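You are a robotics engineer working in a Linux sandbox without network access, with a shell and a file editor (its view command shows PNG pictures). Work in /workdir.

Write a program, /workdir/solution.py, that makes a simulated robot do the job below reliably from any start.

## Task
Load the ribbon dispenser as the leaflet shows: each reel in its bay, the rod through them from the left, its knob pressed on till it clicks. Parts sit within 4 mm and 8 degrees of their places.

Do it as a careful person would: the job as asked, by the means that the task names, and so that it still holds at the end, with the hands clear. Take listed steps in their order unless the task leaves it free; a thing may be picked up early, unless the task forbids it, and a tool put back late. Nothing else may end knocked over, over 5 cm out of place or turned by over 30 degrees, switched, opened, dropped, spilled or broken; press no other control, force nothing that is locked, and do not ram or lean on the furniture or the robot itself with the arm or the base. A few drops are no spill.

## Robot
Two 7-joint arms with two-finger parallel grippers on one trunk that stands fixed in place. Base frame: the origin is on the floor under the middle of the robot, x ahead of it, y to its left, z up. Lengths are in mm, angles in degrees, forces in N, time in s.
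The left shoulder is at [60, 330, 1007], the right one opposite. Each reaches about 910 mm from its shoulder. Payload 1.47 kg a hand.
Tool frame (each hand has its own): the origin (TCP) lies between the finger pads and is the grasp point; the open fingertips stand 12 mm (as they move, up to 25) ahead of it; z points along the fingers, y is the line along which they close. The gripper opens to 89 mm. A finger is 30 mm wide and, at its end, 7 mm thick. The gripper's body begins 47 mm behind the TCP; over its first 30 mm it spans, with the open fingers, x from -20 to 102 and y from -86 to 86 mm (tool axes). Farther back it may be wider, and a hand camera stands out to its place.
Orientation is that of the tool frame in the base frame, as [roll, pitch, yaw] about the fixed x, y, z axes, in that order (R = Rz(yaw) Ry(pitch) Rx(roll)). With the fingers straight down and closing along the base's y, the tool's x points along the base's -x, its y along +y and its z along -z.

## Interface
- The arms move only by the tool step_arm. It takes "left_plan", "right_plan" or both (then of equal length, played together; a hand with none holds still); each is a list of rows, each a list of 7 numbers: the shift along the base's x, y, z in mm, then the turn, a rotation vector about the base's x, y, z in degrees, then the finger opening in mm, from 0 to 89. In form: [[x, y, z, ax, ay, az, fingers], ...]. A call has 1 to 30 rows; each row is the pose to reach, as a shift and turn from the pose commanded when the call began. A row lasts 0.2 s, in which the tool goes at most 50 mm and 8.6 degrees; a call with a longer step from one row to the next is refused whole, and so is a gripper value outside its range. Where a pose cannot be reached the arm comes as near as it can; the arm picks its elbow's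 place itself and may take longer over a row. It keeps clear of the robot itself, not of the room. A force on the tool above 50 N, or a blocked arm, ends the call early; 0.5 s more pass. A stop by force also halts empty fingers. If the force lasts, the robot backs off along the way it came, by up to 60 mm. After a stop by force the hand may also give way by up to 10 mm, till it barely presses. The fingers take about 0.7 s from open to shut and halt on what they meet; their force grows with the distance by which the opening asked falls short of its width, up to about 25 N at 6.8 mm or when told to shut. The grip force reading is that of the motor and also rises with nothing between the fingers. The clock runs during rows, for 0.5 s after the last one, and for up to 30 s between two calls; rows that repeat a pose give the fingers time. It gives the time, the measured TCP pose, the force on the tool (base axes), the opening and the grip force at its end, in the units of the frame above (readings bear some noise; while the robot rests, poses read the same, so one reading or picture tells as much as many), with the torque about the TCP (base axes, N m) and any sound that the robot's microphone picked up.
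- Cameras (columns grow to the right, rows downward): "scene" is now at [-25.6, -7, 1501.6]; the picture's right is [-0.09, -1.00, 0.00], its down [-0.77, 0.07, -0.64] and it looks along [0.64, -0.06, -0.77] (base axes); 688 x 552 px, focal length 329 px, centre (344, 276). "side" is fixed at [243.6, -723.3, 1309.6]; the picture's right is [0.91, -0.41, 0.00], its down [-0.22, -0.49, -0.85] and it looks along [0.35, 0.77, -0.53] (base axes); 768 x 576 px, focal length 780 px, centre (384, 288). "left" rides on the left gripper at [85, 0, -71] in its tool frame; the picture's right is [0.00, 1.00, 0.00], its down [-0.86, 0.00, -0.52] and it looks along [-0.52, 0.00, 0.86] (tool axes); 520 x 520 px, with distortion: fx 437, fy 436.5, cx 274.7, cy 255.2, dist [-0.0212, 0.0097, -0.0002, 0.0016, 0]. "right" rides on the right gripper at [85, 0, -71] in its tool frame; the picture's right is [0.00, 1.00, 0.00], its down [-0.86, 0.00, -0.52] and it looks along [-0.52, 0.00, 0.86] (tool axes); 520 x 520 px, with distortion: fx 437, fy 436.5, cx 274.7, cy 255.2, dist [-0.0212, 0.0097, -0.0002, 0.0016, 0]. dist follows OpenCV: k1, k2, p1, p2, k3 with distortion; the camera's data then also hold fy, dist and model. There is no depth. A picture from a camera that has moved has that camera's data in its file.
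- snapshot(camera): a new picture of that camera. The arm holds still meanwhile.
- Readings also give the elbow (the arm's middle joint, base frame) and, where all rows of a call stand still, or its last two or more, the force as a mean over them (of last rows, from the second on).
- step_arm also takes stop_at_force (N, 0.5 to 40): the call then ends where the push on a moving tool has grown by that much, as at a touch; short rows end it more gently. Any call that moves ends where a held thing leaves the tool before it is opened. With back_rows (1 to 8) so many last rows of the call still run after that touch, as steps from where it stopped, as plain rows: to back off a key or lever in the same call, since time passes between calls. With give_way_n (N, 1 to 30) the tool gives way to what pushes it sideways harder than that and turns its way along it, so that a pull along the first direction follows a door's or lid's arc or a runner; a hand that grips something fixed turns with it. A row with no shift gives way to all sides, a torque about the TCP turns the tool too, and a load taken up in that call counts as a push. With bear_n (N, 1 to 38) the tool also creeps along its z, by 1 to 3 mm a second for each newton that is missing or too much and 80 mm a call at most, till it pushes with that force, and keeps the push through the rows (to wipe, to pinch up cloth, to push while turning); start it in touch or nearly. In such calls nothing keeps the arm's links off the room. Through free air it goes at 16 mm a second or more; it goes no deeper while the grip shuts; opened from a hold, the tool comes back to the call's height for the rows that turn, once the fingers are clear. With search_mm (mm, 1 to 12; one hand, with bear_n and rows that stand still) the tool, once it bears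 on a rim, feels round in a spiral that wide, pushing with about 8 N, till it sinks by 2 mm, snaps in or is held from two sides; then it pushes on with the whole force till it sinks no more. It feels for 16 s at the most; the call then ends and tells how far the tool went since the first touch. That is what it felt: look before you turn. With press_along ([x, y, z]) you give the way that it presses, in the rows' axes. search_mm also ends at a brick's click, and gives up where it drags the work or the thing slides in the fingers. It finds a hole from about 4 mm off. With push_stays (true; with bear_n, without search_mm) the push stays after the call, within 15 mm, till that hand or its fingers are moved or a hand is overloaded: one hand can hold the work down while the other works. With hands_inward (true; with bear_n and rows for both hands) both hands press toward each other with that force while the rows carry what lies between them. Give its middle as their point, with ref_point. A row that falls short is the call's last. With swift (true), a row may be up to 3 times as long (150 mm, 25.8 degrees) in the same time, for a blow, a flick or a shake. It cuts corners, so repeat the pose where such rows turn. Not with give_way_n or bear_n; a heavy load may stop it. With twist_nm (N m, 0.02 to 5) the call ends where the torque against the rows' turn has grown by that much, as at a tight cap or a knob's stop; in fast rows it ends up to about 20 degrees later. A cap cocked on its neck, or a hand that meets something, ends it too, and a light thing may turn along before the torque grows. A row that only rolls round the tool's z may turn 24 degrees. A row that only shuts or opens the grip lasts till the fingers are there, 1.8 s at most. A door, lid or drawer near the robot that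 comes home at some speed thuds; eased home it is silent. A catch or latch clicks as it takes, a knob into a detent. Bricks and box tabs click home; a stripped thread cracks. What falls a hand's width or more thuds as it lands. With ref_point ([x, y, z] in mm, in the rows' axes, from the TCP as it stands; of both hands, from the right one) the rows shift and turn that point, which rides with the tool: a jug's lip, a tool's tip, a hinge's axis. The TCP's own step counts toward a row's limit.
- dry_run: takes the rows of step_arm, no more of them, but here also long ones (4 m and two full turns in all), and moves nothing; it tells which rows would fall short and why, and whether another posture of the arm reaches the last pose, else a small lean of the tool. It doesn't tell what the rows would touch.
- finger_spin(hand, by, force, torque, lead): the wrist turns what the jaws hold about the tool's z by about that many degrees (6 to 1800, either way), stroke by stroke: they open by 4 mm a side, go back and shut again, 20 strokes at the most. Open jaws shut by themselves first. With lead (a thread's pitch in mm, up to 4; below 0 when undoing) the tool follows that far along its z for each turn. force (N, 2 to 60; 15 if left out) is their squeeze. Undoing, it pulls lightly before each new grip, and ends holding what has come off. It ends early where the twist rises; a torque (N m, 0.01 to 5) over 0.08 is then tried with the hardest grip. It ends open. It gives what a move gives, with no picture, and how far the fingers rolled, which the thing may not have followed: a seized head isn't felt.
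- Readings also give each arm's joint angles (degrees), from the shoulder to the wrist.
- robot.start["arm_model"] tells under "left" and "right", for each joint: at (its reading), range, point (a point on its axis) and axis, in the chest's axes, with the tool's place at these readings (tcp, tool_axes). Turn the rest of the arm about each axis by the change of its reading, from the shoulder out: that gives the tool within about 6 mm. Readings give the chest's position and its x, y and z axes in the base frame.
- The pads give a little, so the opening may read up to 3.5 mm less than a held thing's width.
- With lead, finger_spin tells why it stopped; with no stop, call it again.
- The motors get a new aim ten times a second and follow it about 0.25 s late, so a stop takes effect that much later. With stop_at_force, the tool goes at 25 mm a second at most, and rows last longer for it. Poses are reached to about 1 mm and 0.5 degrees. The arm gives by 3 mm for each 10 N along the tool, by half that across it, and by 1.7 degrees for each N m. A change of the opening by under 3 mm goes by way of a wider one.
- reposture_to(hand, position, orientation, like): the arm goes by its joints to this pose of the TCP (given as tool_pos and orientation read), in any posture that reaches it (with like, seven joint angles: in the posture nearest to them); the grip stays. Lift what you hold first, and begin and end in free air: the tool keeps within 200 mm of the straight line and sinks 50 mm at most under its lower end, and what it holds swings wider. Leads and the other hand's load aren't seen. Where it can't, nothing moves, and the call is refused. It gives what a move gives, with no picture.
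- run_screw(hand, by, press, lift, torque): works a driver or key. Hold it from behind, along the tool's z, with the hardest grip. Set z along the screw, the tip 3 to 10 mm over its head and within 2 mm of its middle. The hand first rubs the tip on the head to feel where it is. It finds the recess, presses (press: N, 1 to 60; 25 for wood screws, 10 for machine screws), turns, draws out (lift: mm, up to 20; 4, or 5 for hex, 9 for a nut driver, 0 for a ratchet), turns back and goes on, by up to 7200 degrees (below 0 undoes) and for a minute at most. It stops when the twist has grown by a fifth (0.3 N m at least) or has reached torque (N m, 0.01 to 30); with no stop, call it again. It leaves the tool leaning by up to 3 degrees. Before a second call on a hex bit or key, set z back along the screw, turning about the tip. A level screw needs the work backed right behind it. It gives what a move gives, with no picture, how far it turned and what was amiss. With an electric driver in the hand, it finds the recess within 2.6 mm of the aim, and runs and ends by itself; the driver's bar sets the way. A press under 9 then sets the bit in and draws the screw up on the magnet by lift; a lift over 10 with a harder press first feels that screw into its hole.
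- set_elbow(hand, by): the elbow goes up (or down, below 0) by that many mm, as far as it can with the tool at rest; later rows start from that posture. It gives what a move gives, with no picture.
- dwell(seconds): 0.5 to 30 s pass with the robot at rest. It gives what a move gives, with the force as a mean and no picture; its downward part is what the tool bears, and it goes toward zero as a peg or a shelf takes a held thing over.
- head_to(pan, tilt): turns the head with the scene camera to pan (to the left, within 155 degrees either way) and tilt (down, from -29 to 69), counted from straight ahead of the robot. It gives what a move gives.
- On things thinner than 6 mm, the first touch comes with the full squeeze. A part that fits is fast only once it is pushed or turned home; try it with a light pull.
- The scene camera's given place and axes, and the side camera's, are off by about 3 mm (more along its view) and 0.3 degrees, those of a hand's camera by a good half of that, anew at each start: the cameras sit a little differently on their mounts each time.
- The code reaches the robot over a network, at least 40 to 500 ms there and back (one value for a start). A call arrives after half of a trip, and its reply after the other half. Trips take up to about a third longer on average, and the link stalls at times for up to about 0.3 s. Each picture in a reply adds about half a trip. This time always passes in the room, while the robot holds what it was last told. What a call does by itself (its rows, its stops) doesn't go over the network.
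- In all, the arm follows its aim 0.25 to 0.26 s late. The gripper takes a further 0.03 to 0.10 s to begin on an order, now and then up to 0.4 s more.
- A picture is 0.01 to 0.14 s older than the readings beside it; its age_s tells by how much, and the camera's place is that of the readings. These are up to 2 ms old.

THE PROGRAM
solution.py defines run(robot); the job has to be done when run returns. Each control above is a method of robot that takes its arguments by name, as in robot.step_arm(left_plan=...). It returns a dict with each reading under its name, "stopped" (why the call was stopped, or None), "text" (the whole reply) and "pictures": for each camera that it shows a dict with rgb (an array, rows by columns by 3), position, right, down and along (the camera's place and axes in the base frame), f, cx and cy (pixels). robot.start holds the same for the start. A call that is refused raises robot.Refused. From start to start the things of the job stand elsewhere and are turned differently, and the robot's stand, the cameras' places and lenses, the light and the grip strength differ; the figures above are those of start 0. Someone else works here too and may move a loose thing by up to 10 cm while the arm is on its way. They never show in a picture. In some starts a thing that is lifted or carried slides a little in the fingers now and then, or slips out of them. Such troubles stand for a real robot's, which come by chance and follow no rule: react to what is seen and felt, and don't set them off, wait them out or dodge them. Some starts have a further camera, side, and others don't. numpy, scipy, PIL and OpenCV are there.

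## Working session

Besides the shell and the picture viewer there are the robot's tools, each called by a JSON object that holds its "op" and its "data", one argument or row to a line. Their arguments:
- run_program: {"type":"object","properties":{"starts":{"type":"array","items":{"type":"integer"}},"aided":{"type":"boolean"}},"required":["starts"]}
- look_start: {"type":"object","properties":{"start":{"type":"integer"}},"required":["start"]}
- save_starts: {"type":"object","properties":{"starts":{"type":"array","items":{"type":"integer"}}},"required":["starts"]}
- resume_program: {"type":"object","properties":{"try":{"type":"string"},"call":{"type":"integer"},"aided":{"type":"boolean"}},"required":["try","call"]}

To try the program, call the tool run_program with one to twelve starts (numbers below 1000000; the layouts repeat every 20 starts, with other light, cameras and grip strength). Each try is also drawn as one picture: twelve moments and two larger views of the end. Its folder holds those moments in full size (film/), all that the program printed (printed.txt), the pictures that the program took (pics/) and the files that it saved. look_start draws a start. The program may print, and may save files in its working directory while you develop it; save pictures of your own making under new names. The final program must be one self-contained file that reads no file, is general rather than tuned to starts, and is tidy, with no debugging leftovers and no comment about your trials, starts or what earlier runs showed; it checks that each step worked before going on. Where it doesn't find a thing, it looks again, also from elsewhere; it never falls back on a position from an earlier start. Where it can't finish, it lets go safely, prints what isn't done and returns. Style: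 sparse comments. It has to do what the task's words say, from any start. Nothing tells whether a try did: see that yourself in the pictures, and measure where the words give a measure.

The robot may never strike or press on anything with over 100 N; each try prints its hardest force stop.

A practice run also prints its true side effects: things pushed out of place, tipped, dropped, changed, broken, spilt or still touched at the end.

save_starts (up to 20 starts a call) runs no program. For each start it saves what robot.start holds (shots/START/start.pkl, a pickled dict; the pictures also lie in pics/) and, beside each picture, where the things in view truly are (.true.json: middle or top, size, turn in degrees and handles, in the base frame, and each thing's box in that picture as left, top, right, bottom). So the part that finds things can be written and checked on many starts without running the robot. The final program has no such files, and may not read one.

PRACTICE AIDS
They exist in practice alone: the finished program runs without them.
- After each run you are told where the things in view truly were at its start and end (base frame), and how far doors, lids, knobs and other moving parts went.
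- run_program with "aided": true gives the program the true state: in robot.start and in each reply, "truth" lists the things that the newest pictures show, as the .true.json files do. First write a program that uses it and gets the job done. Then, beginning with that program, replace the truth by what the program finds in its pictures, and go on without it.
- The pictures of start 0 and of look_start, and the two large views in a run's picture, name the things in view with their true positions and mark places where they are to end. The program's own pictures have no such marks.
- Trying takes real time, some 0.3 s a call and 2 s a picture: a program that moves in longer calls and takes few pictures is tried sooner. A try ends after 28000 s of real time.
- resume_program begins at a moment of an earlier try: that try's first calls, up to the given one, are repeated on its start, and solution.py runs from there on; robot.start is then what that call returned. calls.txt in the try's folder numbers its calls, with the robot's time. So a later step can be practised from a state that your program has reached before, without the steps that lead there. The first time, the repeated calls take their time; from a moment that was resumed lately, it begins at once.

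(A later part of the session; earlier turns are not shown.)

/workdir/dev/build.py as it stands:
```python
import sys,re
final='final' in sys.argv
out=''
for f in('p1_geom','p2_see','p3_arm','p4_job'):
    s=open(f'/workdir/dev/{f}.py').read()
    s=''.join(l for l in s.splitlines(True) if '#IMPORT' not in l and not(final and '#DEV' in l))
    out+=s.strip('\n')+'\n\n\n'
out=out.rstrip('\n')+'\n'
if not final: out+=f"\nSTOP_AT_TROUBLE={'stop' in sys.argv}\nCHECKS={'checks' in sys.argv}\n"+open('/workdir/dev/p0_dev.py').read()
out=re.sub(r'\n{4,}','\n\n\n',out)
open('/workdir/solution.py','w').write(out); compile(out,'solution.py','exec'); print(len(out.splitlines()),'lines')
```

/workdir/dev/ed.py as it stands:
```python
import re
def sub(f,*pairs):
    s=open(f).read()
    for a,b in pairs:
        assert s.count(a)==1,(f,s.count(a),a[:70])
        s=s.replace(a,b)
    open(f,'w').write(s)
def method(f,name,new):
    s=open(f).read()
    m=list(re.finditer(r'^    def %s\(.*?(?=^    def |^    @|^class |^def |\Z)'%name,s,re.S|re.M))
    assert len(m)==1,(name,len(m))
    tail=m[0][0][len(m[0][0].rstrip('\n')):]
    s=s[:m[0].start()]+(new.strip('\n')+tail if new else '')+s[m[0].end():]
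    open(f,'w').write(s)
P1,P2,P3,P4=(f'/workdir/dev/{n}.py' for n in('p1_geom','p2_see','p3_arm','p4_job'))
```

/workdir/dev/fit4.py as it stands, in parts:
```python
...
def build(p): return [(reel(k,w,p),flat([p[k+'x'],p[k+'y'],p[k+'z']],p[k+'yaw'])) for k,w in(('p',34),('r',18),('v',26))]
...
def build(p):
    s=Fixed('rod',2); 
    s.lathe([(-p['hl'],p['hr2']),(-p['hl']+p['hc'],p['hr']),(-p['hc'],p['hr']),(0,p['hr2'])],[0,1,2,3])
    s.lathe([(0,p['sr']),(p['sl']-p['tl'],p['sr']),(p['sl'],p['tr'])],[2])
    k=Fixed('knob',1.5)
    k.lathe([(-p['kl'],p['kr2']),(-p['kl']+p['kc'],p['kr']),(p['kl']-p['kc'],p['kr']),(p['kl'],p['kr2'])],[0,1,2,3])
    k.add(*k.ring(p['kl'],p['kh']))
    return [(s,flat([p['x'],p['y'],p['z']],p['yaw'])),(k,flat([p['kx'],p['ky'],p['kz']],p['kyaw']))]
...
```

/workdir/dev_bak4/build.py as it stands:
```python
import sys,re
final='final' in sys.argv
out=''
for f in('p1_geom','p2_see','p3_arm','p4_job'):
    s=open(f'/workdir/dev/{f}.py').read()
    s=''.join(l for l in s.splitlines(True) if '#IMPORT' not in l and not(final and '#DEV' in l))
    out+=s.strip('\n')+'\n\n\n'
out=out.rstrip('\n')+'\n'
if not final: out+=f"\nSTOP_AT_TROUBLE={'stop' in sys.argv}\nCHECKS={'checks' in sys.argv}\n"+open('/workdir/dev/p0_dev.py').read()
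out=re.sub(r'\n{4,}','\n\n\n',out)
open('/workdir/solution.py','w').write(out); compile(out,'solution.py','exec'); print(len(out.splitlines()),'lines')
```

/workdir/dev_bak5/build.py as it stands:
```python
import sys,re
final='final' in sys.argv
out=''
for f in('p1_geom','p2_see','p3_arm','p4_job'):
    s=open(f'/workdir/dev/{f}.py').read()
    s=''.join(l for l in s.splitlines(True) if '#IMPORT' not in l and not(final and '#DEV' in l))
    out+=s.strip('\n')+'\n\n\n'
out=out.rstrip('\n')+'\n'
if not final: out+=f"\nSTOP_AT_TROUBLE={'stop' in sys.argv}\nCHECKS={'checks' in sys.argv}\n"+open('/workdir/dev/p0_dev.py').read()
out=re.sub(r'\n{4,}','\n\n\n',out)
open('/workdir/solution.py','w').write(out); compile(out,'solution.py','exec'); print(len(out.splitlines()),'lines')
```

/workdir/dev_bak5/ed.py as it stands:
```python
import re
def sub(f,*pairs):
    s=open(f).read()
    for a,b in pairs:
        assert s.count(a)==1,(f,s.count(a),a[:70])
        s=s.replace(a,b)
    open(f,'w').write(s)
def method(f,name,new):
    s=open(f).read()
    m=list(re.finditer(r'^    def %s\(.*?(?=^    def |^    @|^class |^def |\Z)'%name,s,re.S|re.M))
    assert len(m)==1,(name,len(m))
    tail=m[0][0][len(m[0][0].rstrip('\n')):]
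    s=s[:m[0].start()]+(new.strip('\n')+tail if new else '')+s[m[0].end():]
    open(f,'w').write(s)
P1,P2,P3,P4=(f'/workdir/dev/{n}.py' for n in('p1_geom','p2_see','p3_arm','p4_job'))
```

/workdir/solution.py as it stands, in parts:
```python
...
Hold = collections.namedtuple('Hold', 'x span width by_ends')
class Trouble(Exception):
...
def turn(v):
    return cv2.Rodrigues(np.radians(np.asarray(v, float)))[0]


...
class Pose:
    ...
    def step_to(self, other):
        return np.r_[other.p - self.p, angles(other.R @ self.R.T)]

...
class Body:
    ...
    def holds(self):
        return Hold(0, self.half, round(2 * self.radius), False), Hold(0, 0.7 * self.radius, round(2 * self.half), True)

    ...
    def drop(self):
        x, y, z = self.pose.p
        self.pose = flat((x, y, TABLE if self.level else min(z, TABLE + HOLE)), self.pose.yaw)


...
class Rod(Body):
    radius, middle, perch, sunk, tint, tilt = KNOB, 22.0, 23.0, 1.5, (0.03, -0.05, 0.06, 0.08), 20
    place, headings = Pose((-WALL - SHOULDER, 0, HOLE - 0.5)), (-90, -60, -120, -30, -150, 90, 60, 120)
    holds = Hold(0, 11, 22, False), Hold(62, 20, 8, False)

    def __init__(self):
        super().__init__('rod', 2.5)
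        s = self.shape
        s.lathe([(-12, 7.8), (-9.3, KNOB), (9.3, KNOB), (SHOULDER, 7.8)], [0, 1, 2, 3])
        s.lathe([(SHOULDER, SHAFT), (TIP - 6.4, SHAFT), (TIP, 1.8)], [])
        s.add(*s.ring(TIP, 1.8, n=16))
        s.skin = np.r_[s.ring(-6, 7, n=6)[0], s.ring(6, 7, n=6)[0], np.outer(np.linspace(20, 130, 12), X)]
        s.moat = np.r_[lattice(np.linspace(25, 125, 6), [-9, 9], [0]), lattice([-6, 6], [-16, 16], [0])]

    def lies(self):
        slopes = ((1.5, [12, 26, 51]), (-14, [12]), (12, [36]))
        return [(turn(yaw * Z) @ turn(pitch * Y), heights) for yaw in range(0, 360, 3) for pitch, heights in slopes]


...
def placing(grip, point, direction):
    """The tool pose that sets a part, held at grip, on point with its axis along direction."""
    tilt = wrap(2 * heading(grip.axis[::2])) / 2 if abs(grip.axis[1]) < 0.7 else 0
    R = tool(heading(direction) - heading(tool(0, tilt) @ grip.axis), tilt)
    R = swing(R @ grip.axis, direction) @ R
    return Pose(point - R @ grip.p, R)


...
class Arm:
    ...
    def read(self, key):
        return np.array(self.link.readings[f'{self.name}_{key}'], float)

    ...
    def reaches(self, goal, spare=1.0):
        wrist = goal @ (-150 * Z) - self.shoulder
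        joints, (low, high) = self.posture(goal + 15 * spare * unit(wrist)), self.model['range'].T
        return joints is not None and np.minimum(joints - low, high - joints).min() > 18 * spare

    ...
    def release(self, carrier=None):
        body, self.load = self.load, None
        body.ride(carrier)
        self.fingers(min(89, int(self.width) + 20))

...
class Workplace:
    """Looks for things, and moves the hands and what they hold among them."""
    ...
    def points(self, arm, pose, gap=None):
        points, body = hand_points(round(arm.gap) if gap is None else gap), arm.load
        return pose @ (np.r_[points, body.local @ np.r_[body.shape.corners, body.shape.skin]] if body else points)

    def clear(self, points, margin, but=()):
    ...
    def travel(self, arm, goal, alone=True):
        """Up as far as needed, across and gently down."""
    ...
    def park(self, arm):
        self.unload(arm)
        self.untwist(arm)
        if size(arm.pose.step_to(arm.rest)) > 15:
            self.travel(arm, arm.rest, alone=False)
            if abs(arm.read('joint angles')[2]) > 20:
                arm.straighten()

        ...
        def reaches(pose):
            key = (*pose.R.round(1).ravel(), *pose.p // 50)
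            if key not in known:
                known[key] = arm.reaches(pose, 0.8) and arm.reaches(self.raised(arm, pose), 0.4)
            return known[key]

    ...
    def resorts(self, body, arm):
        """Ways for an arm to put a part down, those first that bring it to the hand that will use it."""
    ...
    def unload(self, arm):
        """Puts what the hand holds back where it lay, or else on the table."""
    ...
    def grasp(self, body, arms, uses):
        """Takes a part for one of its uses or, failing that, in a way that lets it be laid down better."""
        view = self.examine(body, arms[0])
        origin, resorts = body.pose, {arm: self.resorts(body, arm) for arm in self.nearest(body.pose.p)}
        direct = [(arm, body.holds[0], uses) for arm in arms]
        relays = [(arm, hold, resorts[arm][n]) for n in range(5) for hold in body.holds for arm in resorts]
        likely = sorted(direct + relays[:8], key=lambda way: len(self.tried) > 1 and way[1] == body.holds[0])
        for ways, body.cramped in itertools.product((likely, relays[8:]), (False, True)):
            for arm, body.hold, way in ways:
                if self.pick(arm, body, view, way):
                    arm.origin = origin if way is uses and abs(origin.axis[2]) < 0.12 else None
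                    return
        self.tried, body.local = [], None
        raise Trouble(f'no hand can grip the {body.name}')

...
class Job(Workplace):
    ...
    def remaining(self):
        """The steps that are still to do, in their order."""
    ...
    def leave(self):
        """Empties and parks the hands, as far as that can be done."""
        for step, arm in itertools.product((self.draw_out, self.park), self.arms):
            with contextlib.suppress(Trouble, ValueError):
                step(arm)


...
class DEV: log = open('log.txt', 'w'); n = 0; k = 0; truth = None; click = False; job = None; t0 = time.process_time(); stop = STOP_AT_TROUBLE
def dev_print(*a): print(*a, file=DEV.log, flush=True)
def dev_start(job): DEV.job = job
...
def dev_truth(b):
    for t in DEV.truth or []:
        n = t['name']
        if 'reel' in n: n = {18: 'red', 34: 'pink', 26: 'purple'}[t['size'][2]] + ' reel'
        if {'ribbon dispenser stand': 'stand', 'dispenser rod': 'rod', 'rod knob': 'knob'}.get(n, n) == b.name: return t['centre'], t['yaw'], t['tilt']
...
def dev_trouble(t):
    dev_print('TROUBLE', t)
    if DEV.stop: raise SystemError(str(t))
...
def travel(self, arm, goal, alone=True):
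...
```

```bash
cd /workdir; grep -H "^EXP" runs/027*/log.txt | sed 's/runs.027_//;s/.log.txt:EXP//' | sort -k2,2n -s; for r in runs/027*; do echo $r: $(grep "^TROUBLE" $r/log.txt | sed 's/TROUBLE //' | tr '\n' ';'); done
```

```text
start0 6 rod 0.34 from [-303 -603  246] at [ 38 259  66] end [ 19 213  16] 93 edge -97
start0 6 rod 0.74 from [-201 -267 -681] at [ 17 232  69] end [ -5 179  15] 94 edge -97
start1 6 rod 0.73 from [-202 -224 -710] at [ 17 239  69] end [ 69 178   8] 93 edge -120
start10 6 rod 0.64 from [   0 -398 -713] at [ 22 230  68] end [ 70 181  16] 93 edge -75
start10 6 rod 0.34 from [   1 -463 -671] at [ 41 244  65] end [ 53 191  16] 93 edge -75
start10 6 rod 0.29 from [  48 -746  308] at [ 41 244  65] end [ 67 195  16] 93 edge -75
start10 6 rod 0.81 from [  12 -435 -674] at [ 13 222  70] end [ 23 164  12] 89 edge -71
start10 6 rod 0.56 from [   0 -388 -725] at [ 27 232  67] end [ 73 179  16] 93 edge -71
start10 6 rod 0.57 from [   9 -447 -671] at [ 26 232  67] end [ 73 181  16] 93 edge -75
start11 6 rod 0.13 from [-151 -320 -709] at [ 53 292  63] end [150 212   8] 93 edge -112
start12 6 rod 0.42 from [  37 -373 -707] at [ 38 236  66] end [ 92 187  16] 93 edge -74
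start12 6 rod 0.74 from [  48 -385 -683] at [ 12 220  70] end [-263  109 -732] 93 edge -74
start16 6 rod 0.71 from [-206 -321 -712] at [ 21 240  69] end [ 51 194  15] 94 edge -72
start16 6 rod 0.06 from [-296 -670  342] at [ 57 303  62] end [ 56 246  16] 93 edge -72
start16 6 rod 0.5 from [-221 -369 -674] at [ 29 256  67] end [ 51 200  16] 93 edge -72
start16 6 rod 0.29 from [-245 -382 -675] at [ 43 278  64] end [ 45 228  16] 93 edge -72
start17 6 rod 0.73 from [ -78 -296 -679] at [ 17 244  69] end [ -5 193  14] 95 edge -116
start17 6 rod 0.1 from [-150 -361 -655] at [ 54 313  62] end [157 228   8] 93 edge -116
start17 6 rod 0.5 from [-103 -183 -763] at [ 29 267  67] end [133 221   8] 93 edge -116
start17 6 rod 0.32 from [-120 -325 -675] at [ 42 291  64] end [ 53 243  16] 93 edge -116
start17 6 rod 0.93 from [ -61 -287 -679] at [  3 219  71] end [  5 165  12] 97 edge -116
start19 6 rod 0.18 from [-342 -368 -714] at [ 48 254  63] end [ 63 268  23] 80 edge -72
start19 6 rod 0.52 from [-372 -543 -466] at [ 30 238  69] end [-285   99 -732] 93 edge -72
start2 6 rod 0.72 from [-246 -259 -714] at [-28 219  69] end [ 79 167   8] 93 edge -155
start2 6 rod 0.15 from [-302 -359 -680] at [ 41 257  63] end [ 39 195   8] 93 edge -155
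start2 6 rod 0.09 from [-305 -377 -672] at [ 49 261  62] end [ 47 199   8] 93 edge -155
start4 6 rod 0.73 from [-279 -291 -675] at [ 14 238  69] end [ 18 188  14] 95 edge -111
start5 6 rod 0.1 from [  39 -386 -717] at [ 54 244  63] end [ 98 191  12] 97 edge -71
start5 6 rod 0.21 from [  63 -467 -630] at [ 44 238  65] end [158 210   8] 93 edge -68
start5 6 rod 0.36 from [  53 -411 -674] at [ 37 234  66] end [ 29 174  16] 93 edge -72
start5 6 rod 0.09 from [ 105 -734  283] at [ 55 244  62] end [104 188  12] 97 edge -72
start5 6 rod 0.17 from [  60 -475 -630] at [ 50 242  63] end [157 199   8] 93 edge -72
start5 6 rod 0.51 from [  62 -398 -681] at [ 30 229  67] end [ 32 171  16] 93 edge -72
start0 22 rod 0.27 from [-189 -227 -710] at [ 40 261  65] end [  9 233  16] 93 edge -97
start0 22 rod 0.52 from [-189 -265 -675] at [ 21 237  68] end [  8 212  16] 93 edge -97
start0 22 rod 0.65 from [-190 -266 -675] at [ 21 237  68] end [  8 216  16] 93 edge -97
start0 22 rod 0.48 from [-199 -274 -673] at [ 38 260  65] end [ 44 225  31] 81 edge -97
start0 22 rod 0.76 from [-182 -229 -703] at [ 21 237  68] end [ 39 213  32] 79 edge -97
start10 22 rod 0.76 from [  18 -440 -665] at [  9 219  70] end [ 75 183  16] 93 edge -75
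start12 22 rod 0.59 from [  56 -383 -678] at [ 29 231  67] end [ 71 193  16] 93 edge -74
start16 22 rod 0.73 from [-192 -364 -665] at [ 18 236  69] end [ 43 224  16] 93 edge -72
start16 22 rod 0.34 from [-214 -379 -664] at [ 45 283  64] end [ 48 251  16] 93 edge -72
start16 22 rod 0.42 from [-221 -655  307] at [ 32 259  67] end [ 40 237  16] 93 edge -72
start17 22 rod 0.38 from [ -70 -245 -714] at [ 30 268  67] end [ 53 254  16] 93 edge -116
start17 22 rod 0.14 from [ -88 -293 -684] at [ 44 295  64] end [153 235   8] 93 edge -116
start19 22 rod 0.45 from [-269 -197 -820] at [ 30 237  67] end [ 55 201  21] 97 edge -72
start2 22 rod 0.58 from [-263 -406 -565] at [-13 227  68] end [ 80 164   8] 93 edge -155
start4 22 rod 0.07 from [-283 -257 -713] at [ 44 295  63] end [ 39 260  16] 93 edge -107
start4 22 rod 0.18 from [-294 -306 -668] at [ 45 295  64] end [ 18 267  16] 93 edge -111
start4 22 rod 0.56 from [-269 -295 -671] at [ 30 268  66] end [ 34 244  16] 93 edge -111
start4 22 rod 0.58 from [-270 -289 -675] at [ 30 268  66] end [ 18 251  16] 93 edge -111
start4 22 rod 0.43 from [-275 -310 -657] at [ 30 268  67] end [ 19 229  16] 93 edge -111
start5 22 rod 0.19 from [  69 -392 -670] at [ 30 229  66] end [ 97 191  12] 97 edge -72
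runs/027_start0: dropped;dropped;the fingers met something at the rod;dropped;dropped;dropped;dropped;dropped;
runs/027_start1: dropped;no hand can grip the rod;no hand can grip the rod;no hand can grip the rod;no hand can grip the rod;no hand can grip the rod;no hand can grip the rod;no hand can grip the rod;no hand can grip the rod;no hand can grip the rod;no hand can grip the rod;
runs/027_start10: dropped;dropped;the fingers met something at the rod;dropped;dropped;dropped;dropped;dropped;
runs/027_start11: dropped;no hand can grip the rod;no hand can grip the rod;no hand can grip the rod;no hand can grip the rod;no hand can grip the rod;no hand can grip the rod;no hand can grip the rod;no hand can grip the rod;no hand can grip the rod;no hand can grip the rod;
runs/027_start12: dropped;dropped;
runs/027_start15: the views of the stand disagree;the rod slipped out of the fingers;no hand can grip the rod;no hand can grip the rod;no hand can grip the rod;no hand can grip the rod;no hand can grip the rod;no hand can grip the rod;no hand can grip the rod;no hand can grip the rod;
runs/027_start16: dropped;dropped;the fingers met something at the rod;dropped;dropped;dropped;dropped;the fingers met something at the rod;dropped;
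runs/027_start17: dropped;dropped;dropped;no hand can grip the rod;no hand can grip the rod;dropped;dropped;dropped;dropped;no hand can grip the rod;no hand can grip the rod;no hand can grip the rod;no hand can grip the rod;no hand can grip the rod;no hand can grip the rod;no hand can grip the rod;no hand can grip the rod;
runs/027_start19: dropped;dropped;
runs/027_start2: dropped;dropped;dropped;dropped;no hand can grip the rod;no hand can grip the rod;no hand can grip the rod;no hand can grip the rod;no hand can grip the rod;no hand can grip the rod;no hand can grip the rod;no hand can grip the rod;no hand can grip the rod;no hand can grip the rod;
runs/027_start4: dropped;dropped;the rod slipped out of the fingers;dropped;dropped;dropped;dropped;the fingers met something at the rod;the fingers met something at the rod;
runs/027_start5: dropped;dropped;dropped;the fingers met something at the rod;dropped;the fingers met something at the rod;the fingers met something at the rod;dropped;dropped;dropped;the fingers met something at the rod;
```

```bash
cd /workdir; cp dev_bak5/final_v1.py solution.py; python - <<'E'
import glob,cv2,numpy as np
ims=[]
for s in (1,11,15,17,2):
    f=sorted(glob.glob(f'runs/027_start{s}/o*_rod.jpg'))
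    print(s,f[-3:])
    im=cv2.resize(cv2.imread(f[-1]),(520,520)); cv2.putText(im,str(s),(10,30),0,1,(0,0,255),2); ims.append(im)
f=sorted(glob.glob(f'runs/027_start17/o*_rod.jpg'))
ims.append(np.zeros_like(ims[0]))
cv2.imwrite('/tmp/m.png',np.vstack([np.hstack(ims[:3]),np.hstack(ims[3:])]))
E
for s in 1 11 15 17 2; do echo == $s; grep -E "^leaflet" runs/027_start$s/log.txt; grep -E "^(search|track) rod" runs/027_start$s/log.txt | tail -2; done
```

```text
1 ['runs/027_start1/o221_046_search_rod.jpg', 'runs/027_start1/o239_049_search_rod.jpg', 'runs/027_start1/o257_052_search_rod.jpg']
11 ['runs/027_start11/o186_043_search_rod.jpg', 'runs/027_start11/o200_046_search_rod.jpg', 'runs/027_start11/o214_049_search_rod.jpg']
15 ['runs/027_start15/o176_047_search_rod.jpg', 'runs/027_start15/o190_050_search_rod.jpg', 'runs/027_start15/o204_053_search_rod.jpg']
17 ['runs/027_start17/o391_096_search_rod.jpg', 'runs/027_start17/o405_099_search_rod.jpg', 'runs/027_start17/o419_102_search_rod.jpg']
2 ['runs/027_start2/o390_079_search_rod.jpg', 'runs/027_start2/o416_082_search_rod.jpg', 'runs/027_start2/o441_085_search_rod.jpg']
== 1
leaflet leaflet [634.06  24.18 740.  ] yaw -86.49 pitch 0.00 match [0.67]  
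search rod [627.67 245.23 751.27] yaw -114.12 pitch -6.12 match [0.54]  ([603.0, 187.0, 748.0], -25.0, 93)
search rod [627.91 245.34 751.27] yaw -114.20 pitch -6.28 match [0.55]  ([603.0, 187.0, 748.0], -25.0, 93)
== 11
leaflet leaflet [701.08 -89.73 740.  ] yaw -90.64 pitch 0.00 match [0.63]  
search rod [774.24 193.48 750.95] yaw -137.28 pitch -4.04 match [0.62]  ([728.0, 150.0, 748.0], -36.0, 93)
search rod [773.93 193.38 751.26] yaw -137.24 pitch -3.94 match [0.63]  ([728.0, 150.0, 748.0], -36.0, 93)
== 15
leaflet leaflet [708.64 -90.24 740.  ] yaw -89.85 pitch 0.00 match [0.71]  
search rod [760.99 149.99 749.76] yaw -154.89 pitch -4.03 match [0.56]  ([703.0, 122.0, 748.0], -69.0, 93)
search rod [761.19 150.53 749.33] yaw -154.91 pitch -4.17 match [0.57]  ([703.0, 122.0, 748.0], -69.0, 93)
== 17
leaflet leaflet [696.94 -94.47 740.  ] yaw -89.91 pitch 0.00 match [0.81]  
search rod [783.42 182.03 750.47] yaw -161.60 pitch -3.37 match [0.59]  ([723.0, 162.0, 748.0], 109.0, 93)
search rod [783.89 182.59 750.07] yaw -161.77 pitch -4.27 match [0.63]  ([723.0, 162.0, 748.0], 109.0, 93)
== 2
leaflet leaflet [701.56 -39.32 740.  ] yaw -90.03 pitch 0.00 match [0.79]  
search rod [759.41 183.24 749.06] yaw -164.40 pitch -5.11 match [0.64]  ([697.0, 169.0, 748.0], -85.0, 93)
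search rod [759.64 183.46 749.58] yaw -164.44 pitch -5.06 match [0.65]  ([697.0, 169.0, 748.0], -85.0, 93)
```

View /tmp/m.png

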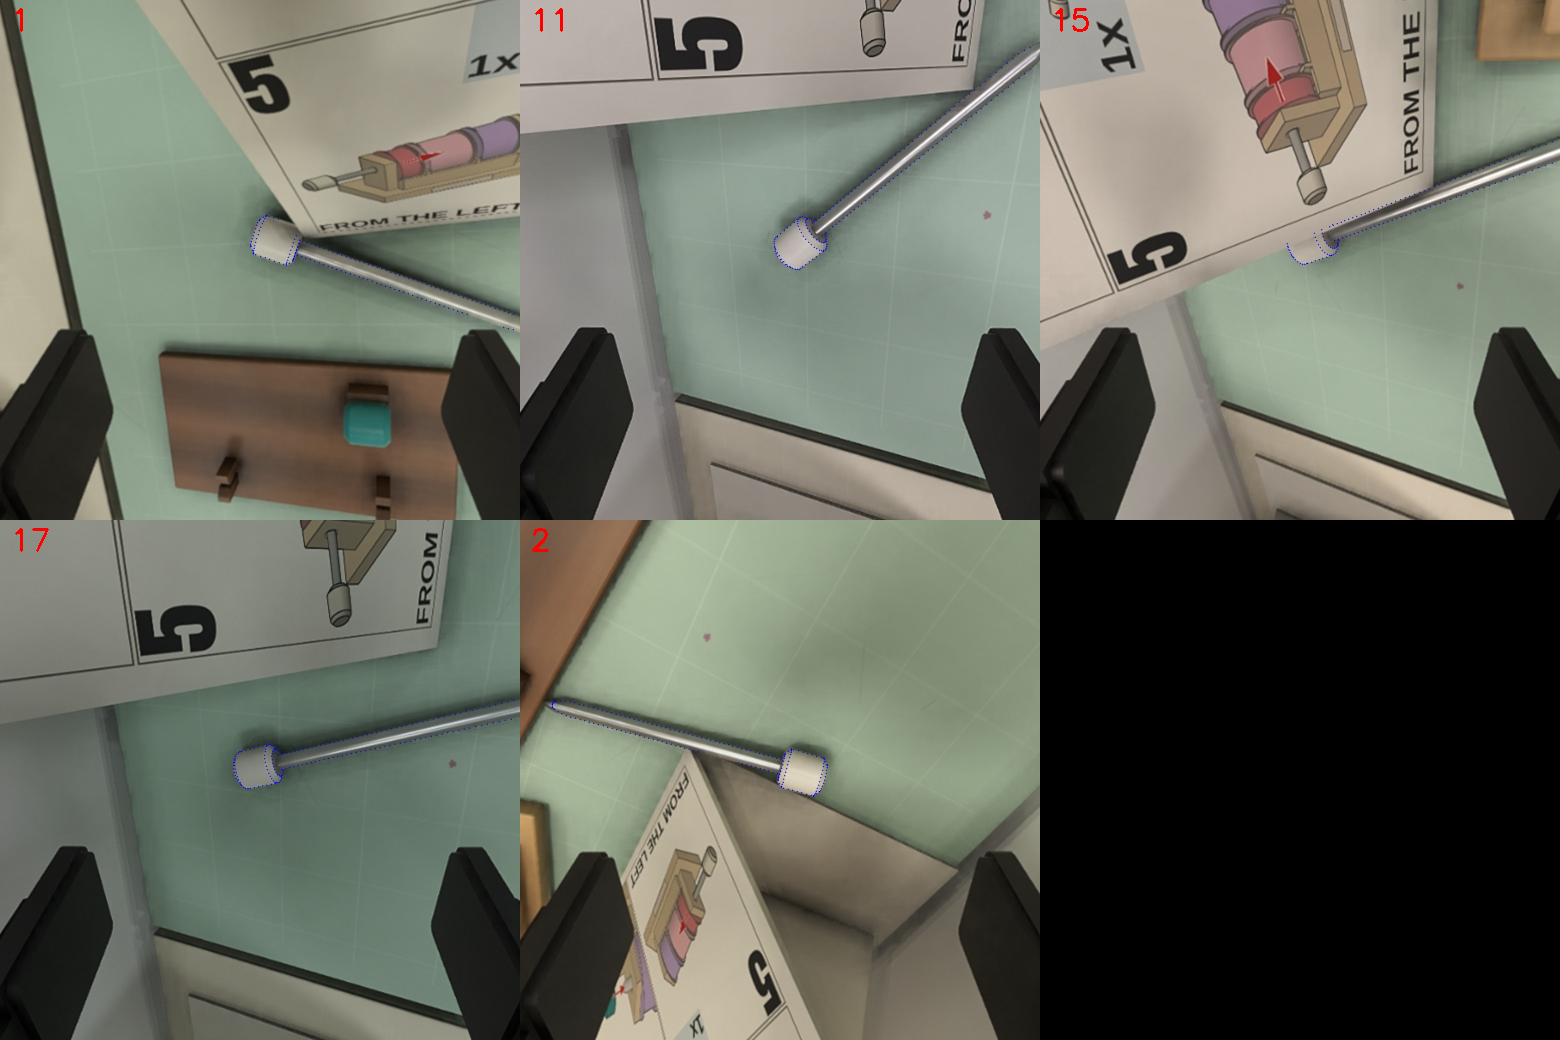

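```bash
cd /workdir/dev; python - <<'E'
from ed import *
sub(P1,("holds = Hold(0, 11, 22, False), Hold(62, 20, 8, False)","holds = Hold(0, 11, 22, False), Hold(62, 20, 8, False), Hold(112, 12, 8, False)"))
sub(P4,("""        relays = [(arm, hold, resorts[arm][n]) for n in range(5) for hold in body.holds for arm in resorts]
        likely = sorted(direct + relays[:8], key=lambda way: len(self.tried) > 1 and way[1] == body.holds[0])
        for ways, body.cramped in itertools.product((likely, relays[8:]), (False, True)):
""","""        good, poor = ([(arm, hold, resorts[arm][n]) for n in kinds for hold in body.holds for arm in resorts]
                      for kinds in ((0, 1), (2, 3, 4)))
        likely = sorted(direct + good, key=lambda way: len(self.tried) > 1 and way[1] == body.holds[0])
        for ways, body.cramped in itertools.product((likely, poor), (False, True)):
"""))
E
cat > exp3.py <<'E'
import sys,subprocess
subprocess.run(['python','/workdir/dev/build.py'])
open('/workdir/solution.py','a').write(f'''
EACH = {sys.argv[1]}; DONE = [0]; RNG = np.random.default_rng(int(time.time() * 1000) % 2 ** 31)
def sight_rod(self):
    arm, b = self.left, self.rod
    dev_print('EXP held for use', DONE[0])
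    if DONE[0] >= EACH:
        self.unload(arm); raise KeyboardInterrupt
    corner = self.leaflet.pose @ (-210, 0, 0)
    for _ in range(400):
        p = corner + (RNG.uniform(-75, -20), RNG.uniform(-40, 125), 34)
        start = placing(b.local, p, turn(RNG.uniform(-105, -75) * Z) @ X)
        if arm.reaches(start + 20 * X, 0.3) and self.clear(self.points(arm, start + 16 * X, 45), -4) and self.clear(self.points(arm, start), 5): break
    else:
        dev_print('EXP no place'); self.unload(arm); raise KeyboardInterrupt
    DONE[0] += 1
    self.travel(arm, start + -24 * X + 25 * Z)
    rows = [[*map(float, arm.aim.step_to(start + x * X + up * Z)), g] for x, up, g in ((-20, 10, 0), (-12, 0, 0), (2, 0, 45), (16, 0, 45), (16, 10, 45), (16, 30, 45), (10, 50, 45))]
    self.link('step_arm', left_plan=rows)
    arm.aim = arm.pose; arm.release(); b.drop()
    self.link('dwell', seconds=4); self.park(arm); self.snap()
    t = dev_truth(b)
    dev_print('EXP', (p - corner).round(), 'end', (np.array(t[0]) - corner).round().astype(int) if t else 'none')
    if t and t[0][2] < 700: raise KeyboardInterrupt
    raise Trouble('dropped')
Job.sight_rod = sight_rod
_snap = Workplace.snap
def snap(self, arm=None):
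    DEV.truth = None
    return _snap(self, arm)
Workplace.snap = snap
_take = Arm.take
def take(self, body, width):
    dev_print('EXP take', self.name, body.name, body.hold, body.cramped)
    return _take(self, body, width)
Arm.take = take
def run(robot):
    job = Job(robot); dev_start(job); shaken = False; n = 0
    try:
      while n < 6 and job.misses < 2:
        name, step = [s for s in job.remaining() if 'reel' not in s[0]][0]
        try:
            (job.recover if shaken else step)(); shaken = False
        except Trouble as t:
            dev_trouble(t); shaken = True; job.setbacks += 1
            if str(t) != 'dropped': n += 1
    except KeyboardInterrupt: pass
    job.leave()
''')
E
cd ..; python dev/exp3.py 4; python -c "import ast;ast.parse(open('solution.py').read())"
```

```text
1627 lines
```

{"op": "run_program", "data": {
  "starts": [0,1,2,4,11,15,16,17],
  "aided": true
}}

```text
start 0: the program ran to its end; ended at 570 s after 246 calls; force stops 0; side effects: none; picture: runs/028_start0/film.png
truly, at the start (base frame, mm): ribbon dispenser stand middle [578.0, -90.0, 774.0], turned -67.0 degrees; satin ribbon reel middle [588.0, -284.0, 777.0], turned -146.0 degrees; satin ribbon reel middle [531.0, -323.0, 777.0], turned -146.0 degrees; satin ribbon reel middle [635.0, -252.0, 777.0], turned -146.0 degrees; dispenser rod middle [549.0, 133.0, 766.0], turned -70.0 degrees; rod knob middle [592.0, 78.0, 764.0], turned 75.0 degrees; rod rest middle [575.0, 123.0, 753.0], turned -103.0 degrees; spool cradle middle [578.0, -291.0, 752.0], turned 34.0 degrees; letter peg middle [475.0, 380.0, 767.0], turned -90.0 degrees; letter peg middle [420.0, 380.0, 767.0], turned -90.0 degrees; letter peg middle [530.0, 380.0, 767.0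], turned -90.0 degrees; letter rack middle [475.0, 380.0, 750.0], turned -90.0 degrees
truly, at the end (base frame, mm): ribbon dispenser stand middle [556.0, -94.0, 774.0], turned -90.0 degrees; satin ribbon reel middle [588.0, -284.0, 777.0], turned -146.0 degrees; satin ribbon reel middle [531.0, -323.0, 777.0], turned -146.0 degrees; satin ribbon reel middle [635.0, -252.0, 777.0], turned -146.0 degrees; dispenser rod middle [757.0, 160.0, 748.0], turned -118.0 degrees; rod knob middle [592.0, 78.0, 764.0], turned 170.0 degrees; letter peg middle [420.0, 380.0, 767.0], turned -90.0 degrees; letter peg middle [475.0, 380.0, 767.0], turned -90.0 degrees; letter rack middle [475.0, 380.0, 750.0], turned -90.0 degrees; letter peg middle [530.0, 380.0, 767.0], turned -90.0 degrees; peg holder middle [475.0, 565.0, 758.0], turned -90.0 degrees; stamp handle middle [575.0, 565.0, 790.0], turned -90.0 degrees; handle rest middle [575.0, 565.0, 749.0], turned -90.0 degrees; spool cradle middle [578.0, -291.0, 752.0], turned 34.0 degrees; letter peg middle [420.0, 750.0, 767.0], turned -90.0 degrees; letter peg middle [475.0, 750.0, 767.0], turned -90.0 degrees

start 1: the program ran to its end; ended at 506 s after 155 calls; force stops 0; side effects: none; picture: runs/028_start1/film.png
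truly, at the start (base frame, mm): ribbon dispenser stand middle [538.0, 12.0, 774.0], turned 77.0 degrees; satin ribbon reel middle [536.0, -290.0, 777.0], turned -169.0 degrees; satin ribbon reel middle [468.0, -303.0, 777.0], turned -169.0 degrees; satin ribbon reel middle [592.0, -279.0, 777.0], turned -169.0 degrees; dispenser rod middle [476.0, 249.0, 766.0], turned -60.0 degrees; rod knob middle [528.0, 202.0, 764.0], turned 85.0 degrees; rod rest middle [504.0, 244.0, 753.0], turned -93.0 degrees; spool cradle middle [524.0, -292.0, 752.0], turned 11.0 degrees; leaflet middle [734.0, 26.0, 873.0], turned -87.0 degrees; letter peg middle [425.0, 480.0, 767.0], turned -90.0 degrees; letter peg middle [480.0, 480.0, 767.0], turned -90.0 degrees; letter peg middle [370.0, 480.0, 767.0], turned -90.0 degrees; letter rack middle [425.0, 480.0, 750.0], turned -90.0 degrees
truly, at the end (base frame, mm): ribbon dispenser stand middle [534.0, 8.0, 774.0], turned -90.0 degrees; satin ribbon reel middle [536.0, -290.0, 777.0], turned -169.0 degrees; satin ribbon reel middle [468.0, -303.0, 777.0], turned -169.0 degrees; satin ribbon reel middle [592.0, -279.0, 777.0], turned -169.0 degrees; dispenser rod middle [608.0, 202.0, 748.0], turned 154.0 degrees; rod knob middle [528.0, 202.0, 764.0], turned 178.0 degrees; letter peg middle [370.0, 480.0, 767.0], turned -90.0 degrees; letter peg middle [425.0, 480.0, 767.0], turned -90.0 degrees; letter rack middle [425.0, 480.0, 750.0], turned -90.0 degrees; letter peg middle [480.0, 480.0, 767.0], turned -90.0 degrees; spool cradle middle [524.0, -292.0, 752.0], turned 11.0 degrees; peg holder middle [425.0, 665.0, 758.0], turned -90.0 degrees; rod rest middle [504.0, 244.0, 753.0], turned -93.0 degrees; stamp handle middle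 [525.0, 665.0, 790.0], turned -90.0 degrees; handle rest middle [525.0, 665.0, 749.0], turned -90.0 degrees

start 2: the program ran to its end; ended at 506 s after 211 calls; force stops 0; side effects: none; picture: runs/028_start2/film.png
truly, at the start (base frame, mm): ribbon dispenser stand middle [617.0, 5.0, 774.0], turned -74.0 degrees; satin ribbon reel middle [596.0, -266.0, 777.0], turned 157.0 degrees; satin ribbon reel middle [533.0, -239.0, 777.0], turned 157.0 degrees; satin ribbon reel middle [648.0, -289.0, 777.0], turned 157.0 degrees; dispenser rod middle [555.0, 210.0, 766.0], turned -67.0 degrees; rod knob middle [600.0, 156.0, 764.0], turned 78.0 degrees; rod rest middle [582.0, 201.0, 753.0], turned -100.0 degrees; letter peg middle [475.0, 480.0, 767.0], turned -90.0 degrees; letter peg middle [420.0, 480.0, 767.0], turned -90.0 degrees; letter peg middle [530.0, 480.0, 767.0], turned -90.0 degrees; letter rack middle [475.0, 480.0, 750.0], turned -90.0 degrees
truly, at the end (base frame, mm): ribbon dispenser stand middle [617.0, 5.0, 774.0], turned -74.0 degrees; satin ribbon reel middle [596.0, -266.0, 777.0], turned 157.0 degrees; satin ribbon reel middle [533.0, -239.0, 777.0], turned 157.0 degrees; satin ribbon reel middle [648.0, -289.0, 777.0], turned 157.0 degrees; dispenser rod middle [634.0, 219.0, 756.0], turned -13.0 degrees; rod knob middle [601.0, 156.0, 764.0], turned 170.0 degrees; letter peg middle [420.0, 480.0, 767.0], turned -90.0 degrees; letter peg middle [475.0, 480.0, 767.0], turned -90.0 degrees; letter rack middle [475.0, 480.0, 750.0], turned -90.0 degrees; letter peg middle [530.0, 480.0, 767.0], turned -90.0 degrees; peg holder middle [475.0, 665.0, 758.0], turned -90.0 degrees; stamp handle middle [575.0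, 665.0, 790.0], turned -90.0 degrees; spool cradle middle [585.0, -262.0, 752.0], turned -23.0 degrees; handle rest middle [575.0, 665.0, 749.0], turned -90.0 degrees; rod rest middle [582.0, 201.0, 753.0], turned -100.0 degrees

start 4: the program ran to its end; ended at 808 s after 301 calls; force stops 0; side effects: none; picture: runs/028_start4/film.png
truly, at the start (base frame, mm): ribbon dispenser stand middle [637.0, -80.0, 774.0], turned -31.0 degrees; satin ribbon reel middle [632.0, -266.0, 777.0], turned 176.0 degrees; satin ribbon reel middle [563.0, -261.0, 777.0], turned 176.0 degrees; satin ribbon reel middle [689.0, -269.0, 777.0], turned 176.0 degrees; dispenser rod middle [622.0, 261.0, 766.0], turned -67.0 degrees; rod knob middle [668.0, 208.0, 764.0], turned 77.0 degrees; rod rest middle [649.0, 253.0, 753.0], turned -100.0 degrees; letter peg middle [470.0, 480.0, 767.0], turned -90.0 degrees; letter peg middle [525.0, 480.0, 767.0], turned -90.0 degrees
truly, at the end (base frame, mm): ribbon dispenser stand middle [617.0, -5.0, 774.0], turned -90.0 degrees; satin ribbon reel middle [632.0, -266.0, 777.0], turned 176.0 degrees; satin ribbon reel middle [563.0, -261.0, 777.0], turned 176.0 degrees; satin ribbon reel middle [689.0, -269.0, 777.0], turned 176.0 degrees; dispenser rod middle [750.0, 175.0, 748.0], turned 144.0 degrees; rod knob middle [667.0, 208.0, 764.0], turned -10.0 degrees; letter peg middle [470.0, 480.0, 767.0], turned -90.0 degrees; letter peg middle [525.0, 480.0, 767.0], turned -90.0 degrees; letter rack middle [525.0, 480.0, 750.0], turned -90.0 degrees; letter peg middle [580.0, 480.0, 767.0], turned -90.0 degrees; peg holder middle [525.0, 665.0, 758.0], turned -90.0 degrees; spool cradle middle [620.0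, -265.0, 752.0], turned -4.0 degrees; stamp handle middle [625.0, 665.0, 790.0], turned -90.0 degrees; rod rest middle [648.0, 253.0, 753.0], turned -100.0 degrees

start 11: the program ran to its end; ended at 1025 s after 365 calls; force stops 0; side effects: none; picture: runs/028_start11/film.png
truly, at the start (base frame, mm): ribbon dispenser stand middle [575.0, -163.0, 774.0], turned -32.0 degrees; satin ribbon reel middle [585.0, -344.0, 777.0], turned 175.0 degrees; satin ribbon reel middle [516.0, -338.0, 777.0], turned 175.0 degrees; satin ribbon reel middle [642.0, -349.0, 777.0], turned 175.0 degrees; dispenser rod middle [558.0, 178.0, 766.0], turned -56.0 degrees; rod knob middle [613.0, 134.0, 764.0], turned 89.0 degrees; rod rest middle [586.0, 175.0, 753.0], turned -89.0 degrees
truly, at the end (base frame, mm): ribbon dispenser stand middle [578.0, -61.0, 774.0], turned -90.0 degrees; satin ribbon reel middle [585.0, -344.0, 777.0], turned 175.0 degrees; satin ribbon reel middle [516.0, -338.0, 777.0], turned 175.0 degrees; satin ribbon reel middle [642.0, -349.0, 777.0], turned 175.0 degrees; dispenser rod middle [710.0, 279.0, 748.0], turned -1.0 degrees; rod knob middle [613.0, 134.0, 764.0], turned -177.0 degrees; letter peg middle [420.0, 430.0, 767.0], turned -90.0 degrees; letter peg middle [475.0, 430.0, 767.0], turned -90.0 degrees; letter rack middle [475.0, 430.0, 750.0], turned -90.0 degrees; letter peg middle [530.0, 430.0, 767.0], turned -90.0 degrees; peg holder middle [475.0, 615.0, 758.0], turned -90.0 degrees; spool cradle middle [573.0, -343.0, 752.0], turned -5.0 degrees; stamp handle middle [575.0, 615.0, 790.0], turned -90.0 degrees; handle rest middle [575.0, 615.0, 749.0], turned -90.0 degrees

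start 15: the program ran to its end; ended at 844 s after 344 calls; force stops 0; side effects: none; picture: runs/028_start15/film.png
truly, at the start (base frame, mm): ribbon dispenser stand middle [592.0, -157.0, 774.0], turned 121.0 degrees; satin ribbon reel middle [598.0, -328.0, 777.0], turned -169.0 degrees; satin ribbon reel middle [530.0, -342.0, 777.0], turned -169.0 degrees; satin ribbon reel middle [654.0, -317.0, 777.0], turned -169.0 degrees; dispenser rod middle [534.0, 192.0, 766.0], turned -74.0 degrees; rod knob middle [572.0, 134.0, 764.0], turned 70.0 degrees; rod rest middle [559.0, 180.0, 753.0], turned -107.0 degrees; spool cradle middle [586.0, -330.0, 752.0], turned 11.0 degrees; leaflet middle [794.0, -95.0, 873.0], turned -90.0 degrees; letter peg middle [475.0, 430.0, 767.0], turned -90.0 degrees
truly, at the end (base frame, mm): ribbon dispenser stand middle [577.0, -57.0, 774.0], turned -90.0 degrees; satin ribbon reel middle [598.0, -328.0, 777.0], turned -169.0 degrees; satin ribbon reel middle [530.0, -342.0, 777.0], turned -169.0 degrees; satin ribbon reel middle [654.0, -317.0, 777.0], turned -169.0 degrees; dispenser rod middle [667.0, 26.0, 748.0], turned -11.0 degrees; rod knob middle [572.0, 134.0, 764.0], turned 165.0 degrees; letter peg middle [420.0, 430.0, 767.0], turned -90.0 degrees; letter peg middle [475.0, 430.0, 767.0], turned -90.0 degrees; letter rack middle [475.0, 430.0, 750.0], turned -90.0 degrees; letter peg middle [530.0, 430.0, 767.0], turned -90.0 degrees; peg holder middle [475.0, 615.0, 758.0], turned -90.0 degrees; stamp handle middle [575.0, 615.0, 790.0], turned -90.0 degrees; spool cradle middle [586.0, -330.0, 752.0], turned 11.0 degrees; handle rest middle [575.0, 615.0, 749.0], turned -90.0 degrees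; rod rest middle [559.0, 181.0, 753.0], turned -107.0 degrees

start 16: the program ran to its end; ended at 783 s after 234 calls; force stops 0; side effects: none; picture: runs/028_start16/film.png
truly, at the start (base frame, mm): ribbon dispenser stand middle [677.0, -28.0, 774.0], turned -53.0 degrees; satin ribbon reel middle [684.0, -276.0, 777.0], turned -158.0 degrees; satin ribbon reel middle [620.0, -301.0, 777.0], turned -158.0 degrees; satin ribbon reel middle [737.0, -255.0, 777.0], turned -158.0 degrees; dispenser rod middle [658.0, 244.0, 766.0], turned -61.0 degrees; rod knob middle [709.0, 196.0, 764.0], turned 84.0 degrees; peg holder middle [575.0, 665.0, 758.0], turned -90.0 degrees; letter peg middle [520.0, 850.0, 767.0], turned -90.0 degrees; letter peg middle [520.0, 480.0, 767.0], turned -90.0 degrees; stamp handle middle [675.0, 665.0, 790.0], turned -90.0 degrees; letter peg middle [575.0, 850.0, 767.0], turned -90.0 degrees; letter peg middle [575.0, 480.0, 767.0], turned -90.0 degrees; letter rack middle [575.0, 850.0, 750.0], turned -90.0 degrees; handle rest middle [675.0, 665.0, 749.0], turned -90.0 degrees; letter rack middle [575.0, 480.0, 750.0], turned -90.0 degrees; letter peg middle [630.0, 850.0, 767.0], turned -90.0 degrees
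truly, at the end (base frame, mm): ribbon dispenser stand middle [639.0, 0.0, 774.0], turned -90.0 degrees; satin ribbon reel middle [684.0, -276.0, 777.0], turned -158.0 degrees; satin ribbon reel middle [620.0, -301.0, 777.0], turned -158.0 degrees; satin ribbon reel middle [737.0, -255.0, 777.0], turned -158.0 degrees; dispenser rod middle [759.0, 204.0, 748.0], turned -10.0 degrees; rod knob middle [709.0, 196.0, 764.0], turned -74.0 degrees; letter peg middle [520.0, 480.0, 767.0], turned -90.0 degrees; letter peg middle [575.0, 480.0, 767.0], turned -90.0 degrees; letter rack middle [575.0, 480.0, 750.0], turned -90.0 degrees; letter peg middle [630.0, 480.0, 767.0], turned -90.0 degrees; peg holder middle [575.0, 665.0, 758.0], turned -90.0 degrees

start 17: the program ran to its end; ended at 766 s after 252 calls; force stops 1, the hardest at 50 N; side effects: none; picture: runs/028_start17/film.png
truly, at the start (base frame, mm): ribbon dispenser stand middle [574.0, -118.0, 774.0], turned -44.0 degrees; satin ribbon reel middle [583.0, -342.0, 777.0], turned 149.0 degrees; satin ribbon reel middle [524.0, -307.0, 777.0], turned 149.0 degrees; satin ribbon reel middle [632.0, -372.0, 777.0], turned 149.0 degrees; dispenser rod middle [549.0, 189.0, 766.0], turned -55.0 degrees; rod knob middle [604.0, 147.0, 764.0], turned 90.0 degrees; rod rest middle [577.0, 187.0, 753.0], turned -88.0 degrees; spool cradle middle [573.0, -336.0, 752.0], turned -31.0 degrees; letter peg middle [420.0, 430.0, 767.0], turned -90.0 degrees; letter peg middle [475.0, 430.0, 767.0], turned -90.0 degrees; letter peg middle [530.0, 430.0, 767.0], turned -90.0 degrees; letter rack middle [475.0, 430.0, 750.0], turned -90.0 degrees; leaflet middle [794.0, -95.0, 873.0], turned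 -90.0 degrees
truly, at the end (base frame, mm): ribbon dispenser stand middle [546.0, -75.0, 774.0], turned -89.0 degrees; satin ribbon reel middle [583.0, -342.0, 777.0], turned 149.0 degrees; satin ribbon reel middle [524.0, -307.0, 777.0], turned 149.0 degrees; satin ribbon reel middle [632.0, -372.0, 777.0], turned 149.0 degrees; dispenser rod middle [668.0, 19.0, 748.0], turned -45.0 degrees; rod knob middle [605.0, 147.0, 764.0], turned 1.0 degrees; letter peg middle [420.0, 430.0, 767.0], turned -90.0 degrees; letter peg middle [475.0, 430.0, 767.0], turned -90.0 degrees; letter rack middle [475.0, 430.0, 750.0], turned -90.0 degrees; letter peg middle [530.0, 430.0, 767.0], turned -90.0 degrees; peg holder middle [475.0, 615.0, 758.0], turned -90.0 degrees; spool cradle middle [573.0, -336.0, 752.0], turned -31.0 degrees; stamp handle middle [575.0, 615.0, 790.0], turned -90.0 degrees; handle rest middle [575.0, 615.0, 749.0], turned -90.0 degrees; rod rest middle [577.0, 187.0, 753.0], turned -88.0 degrees
```

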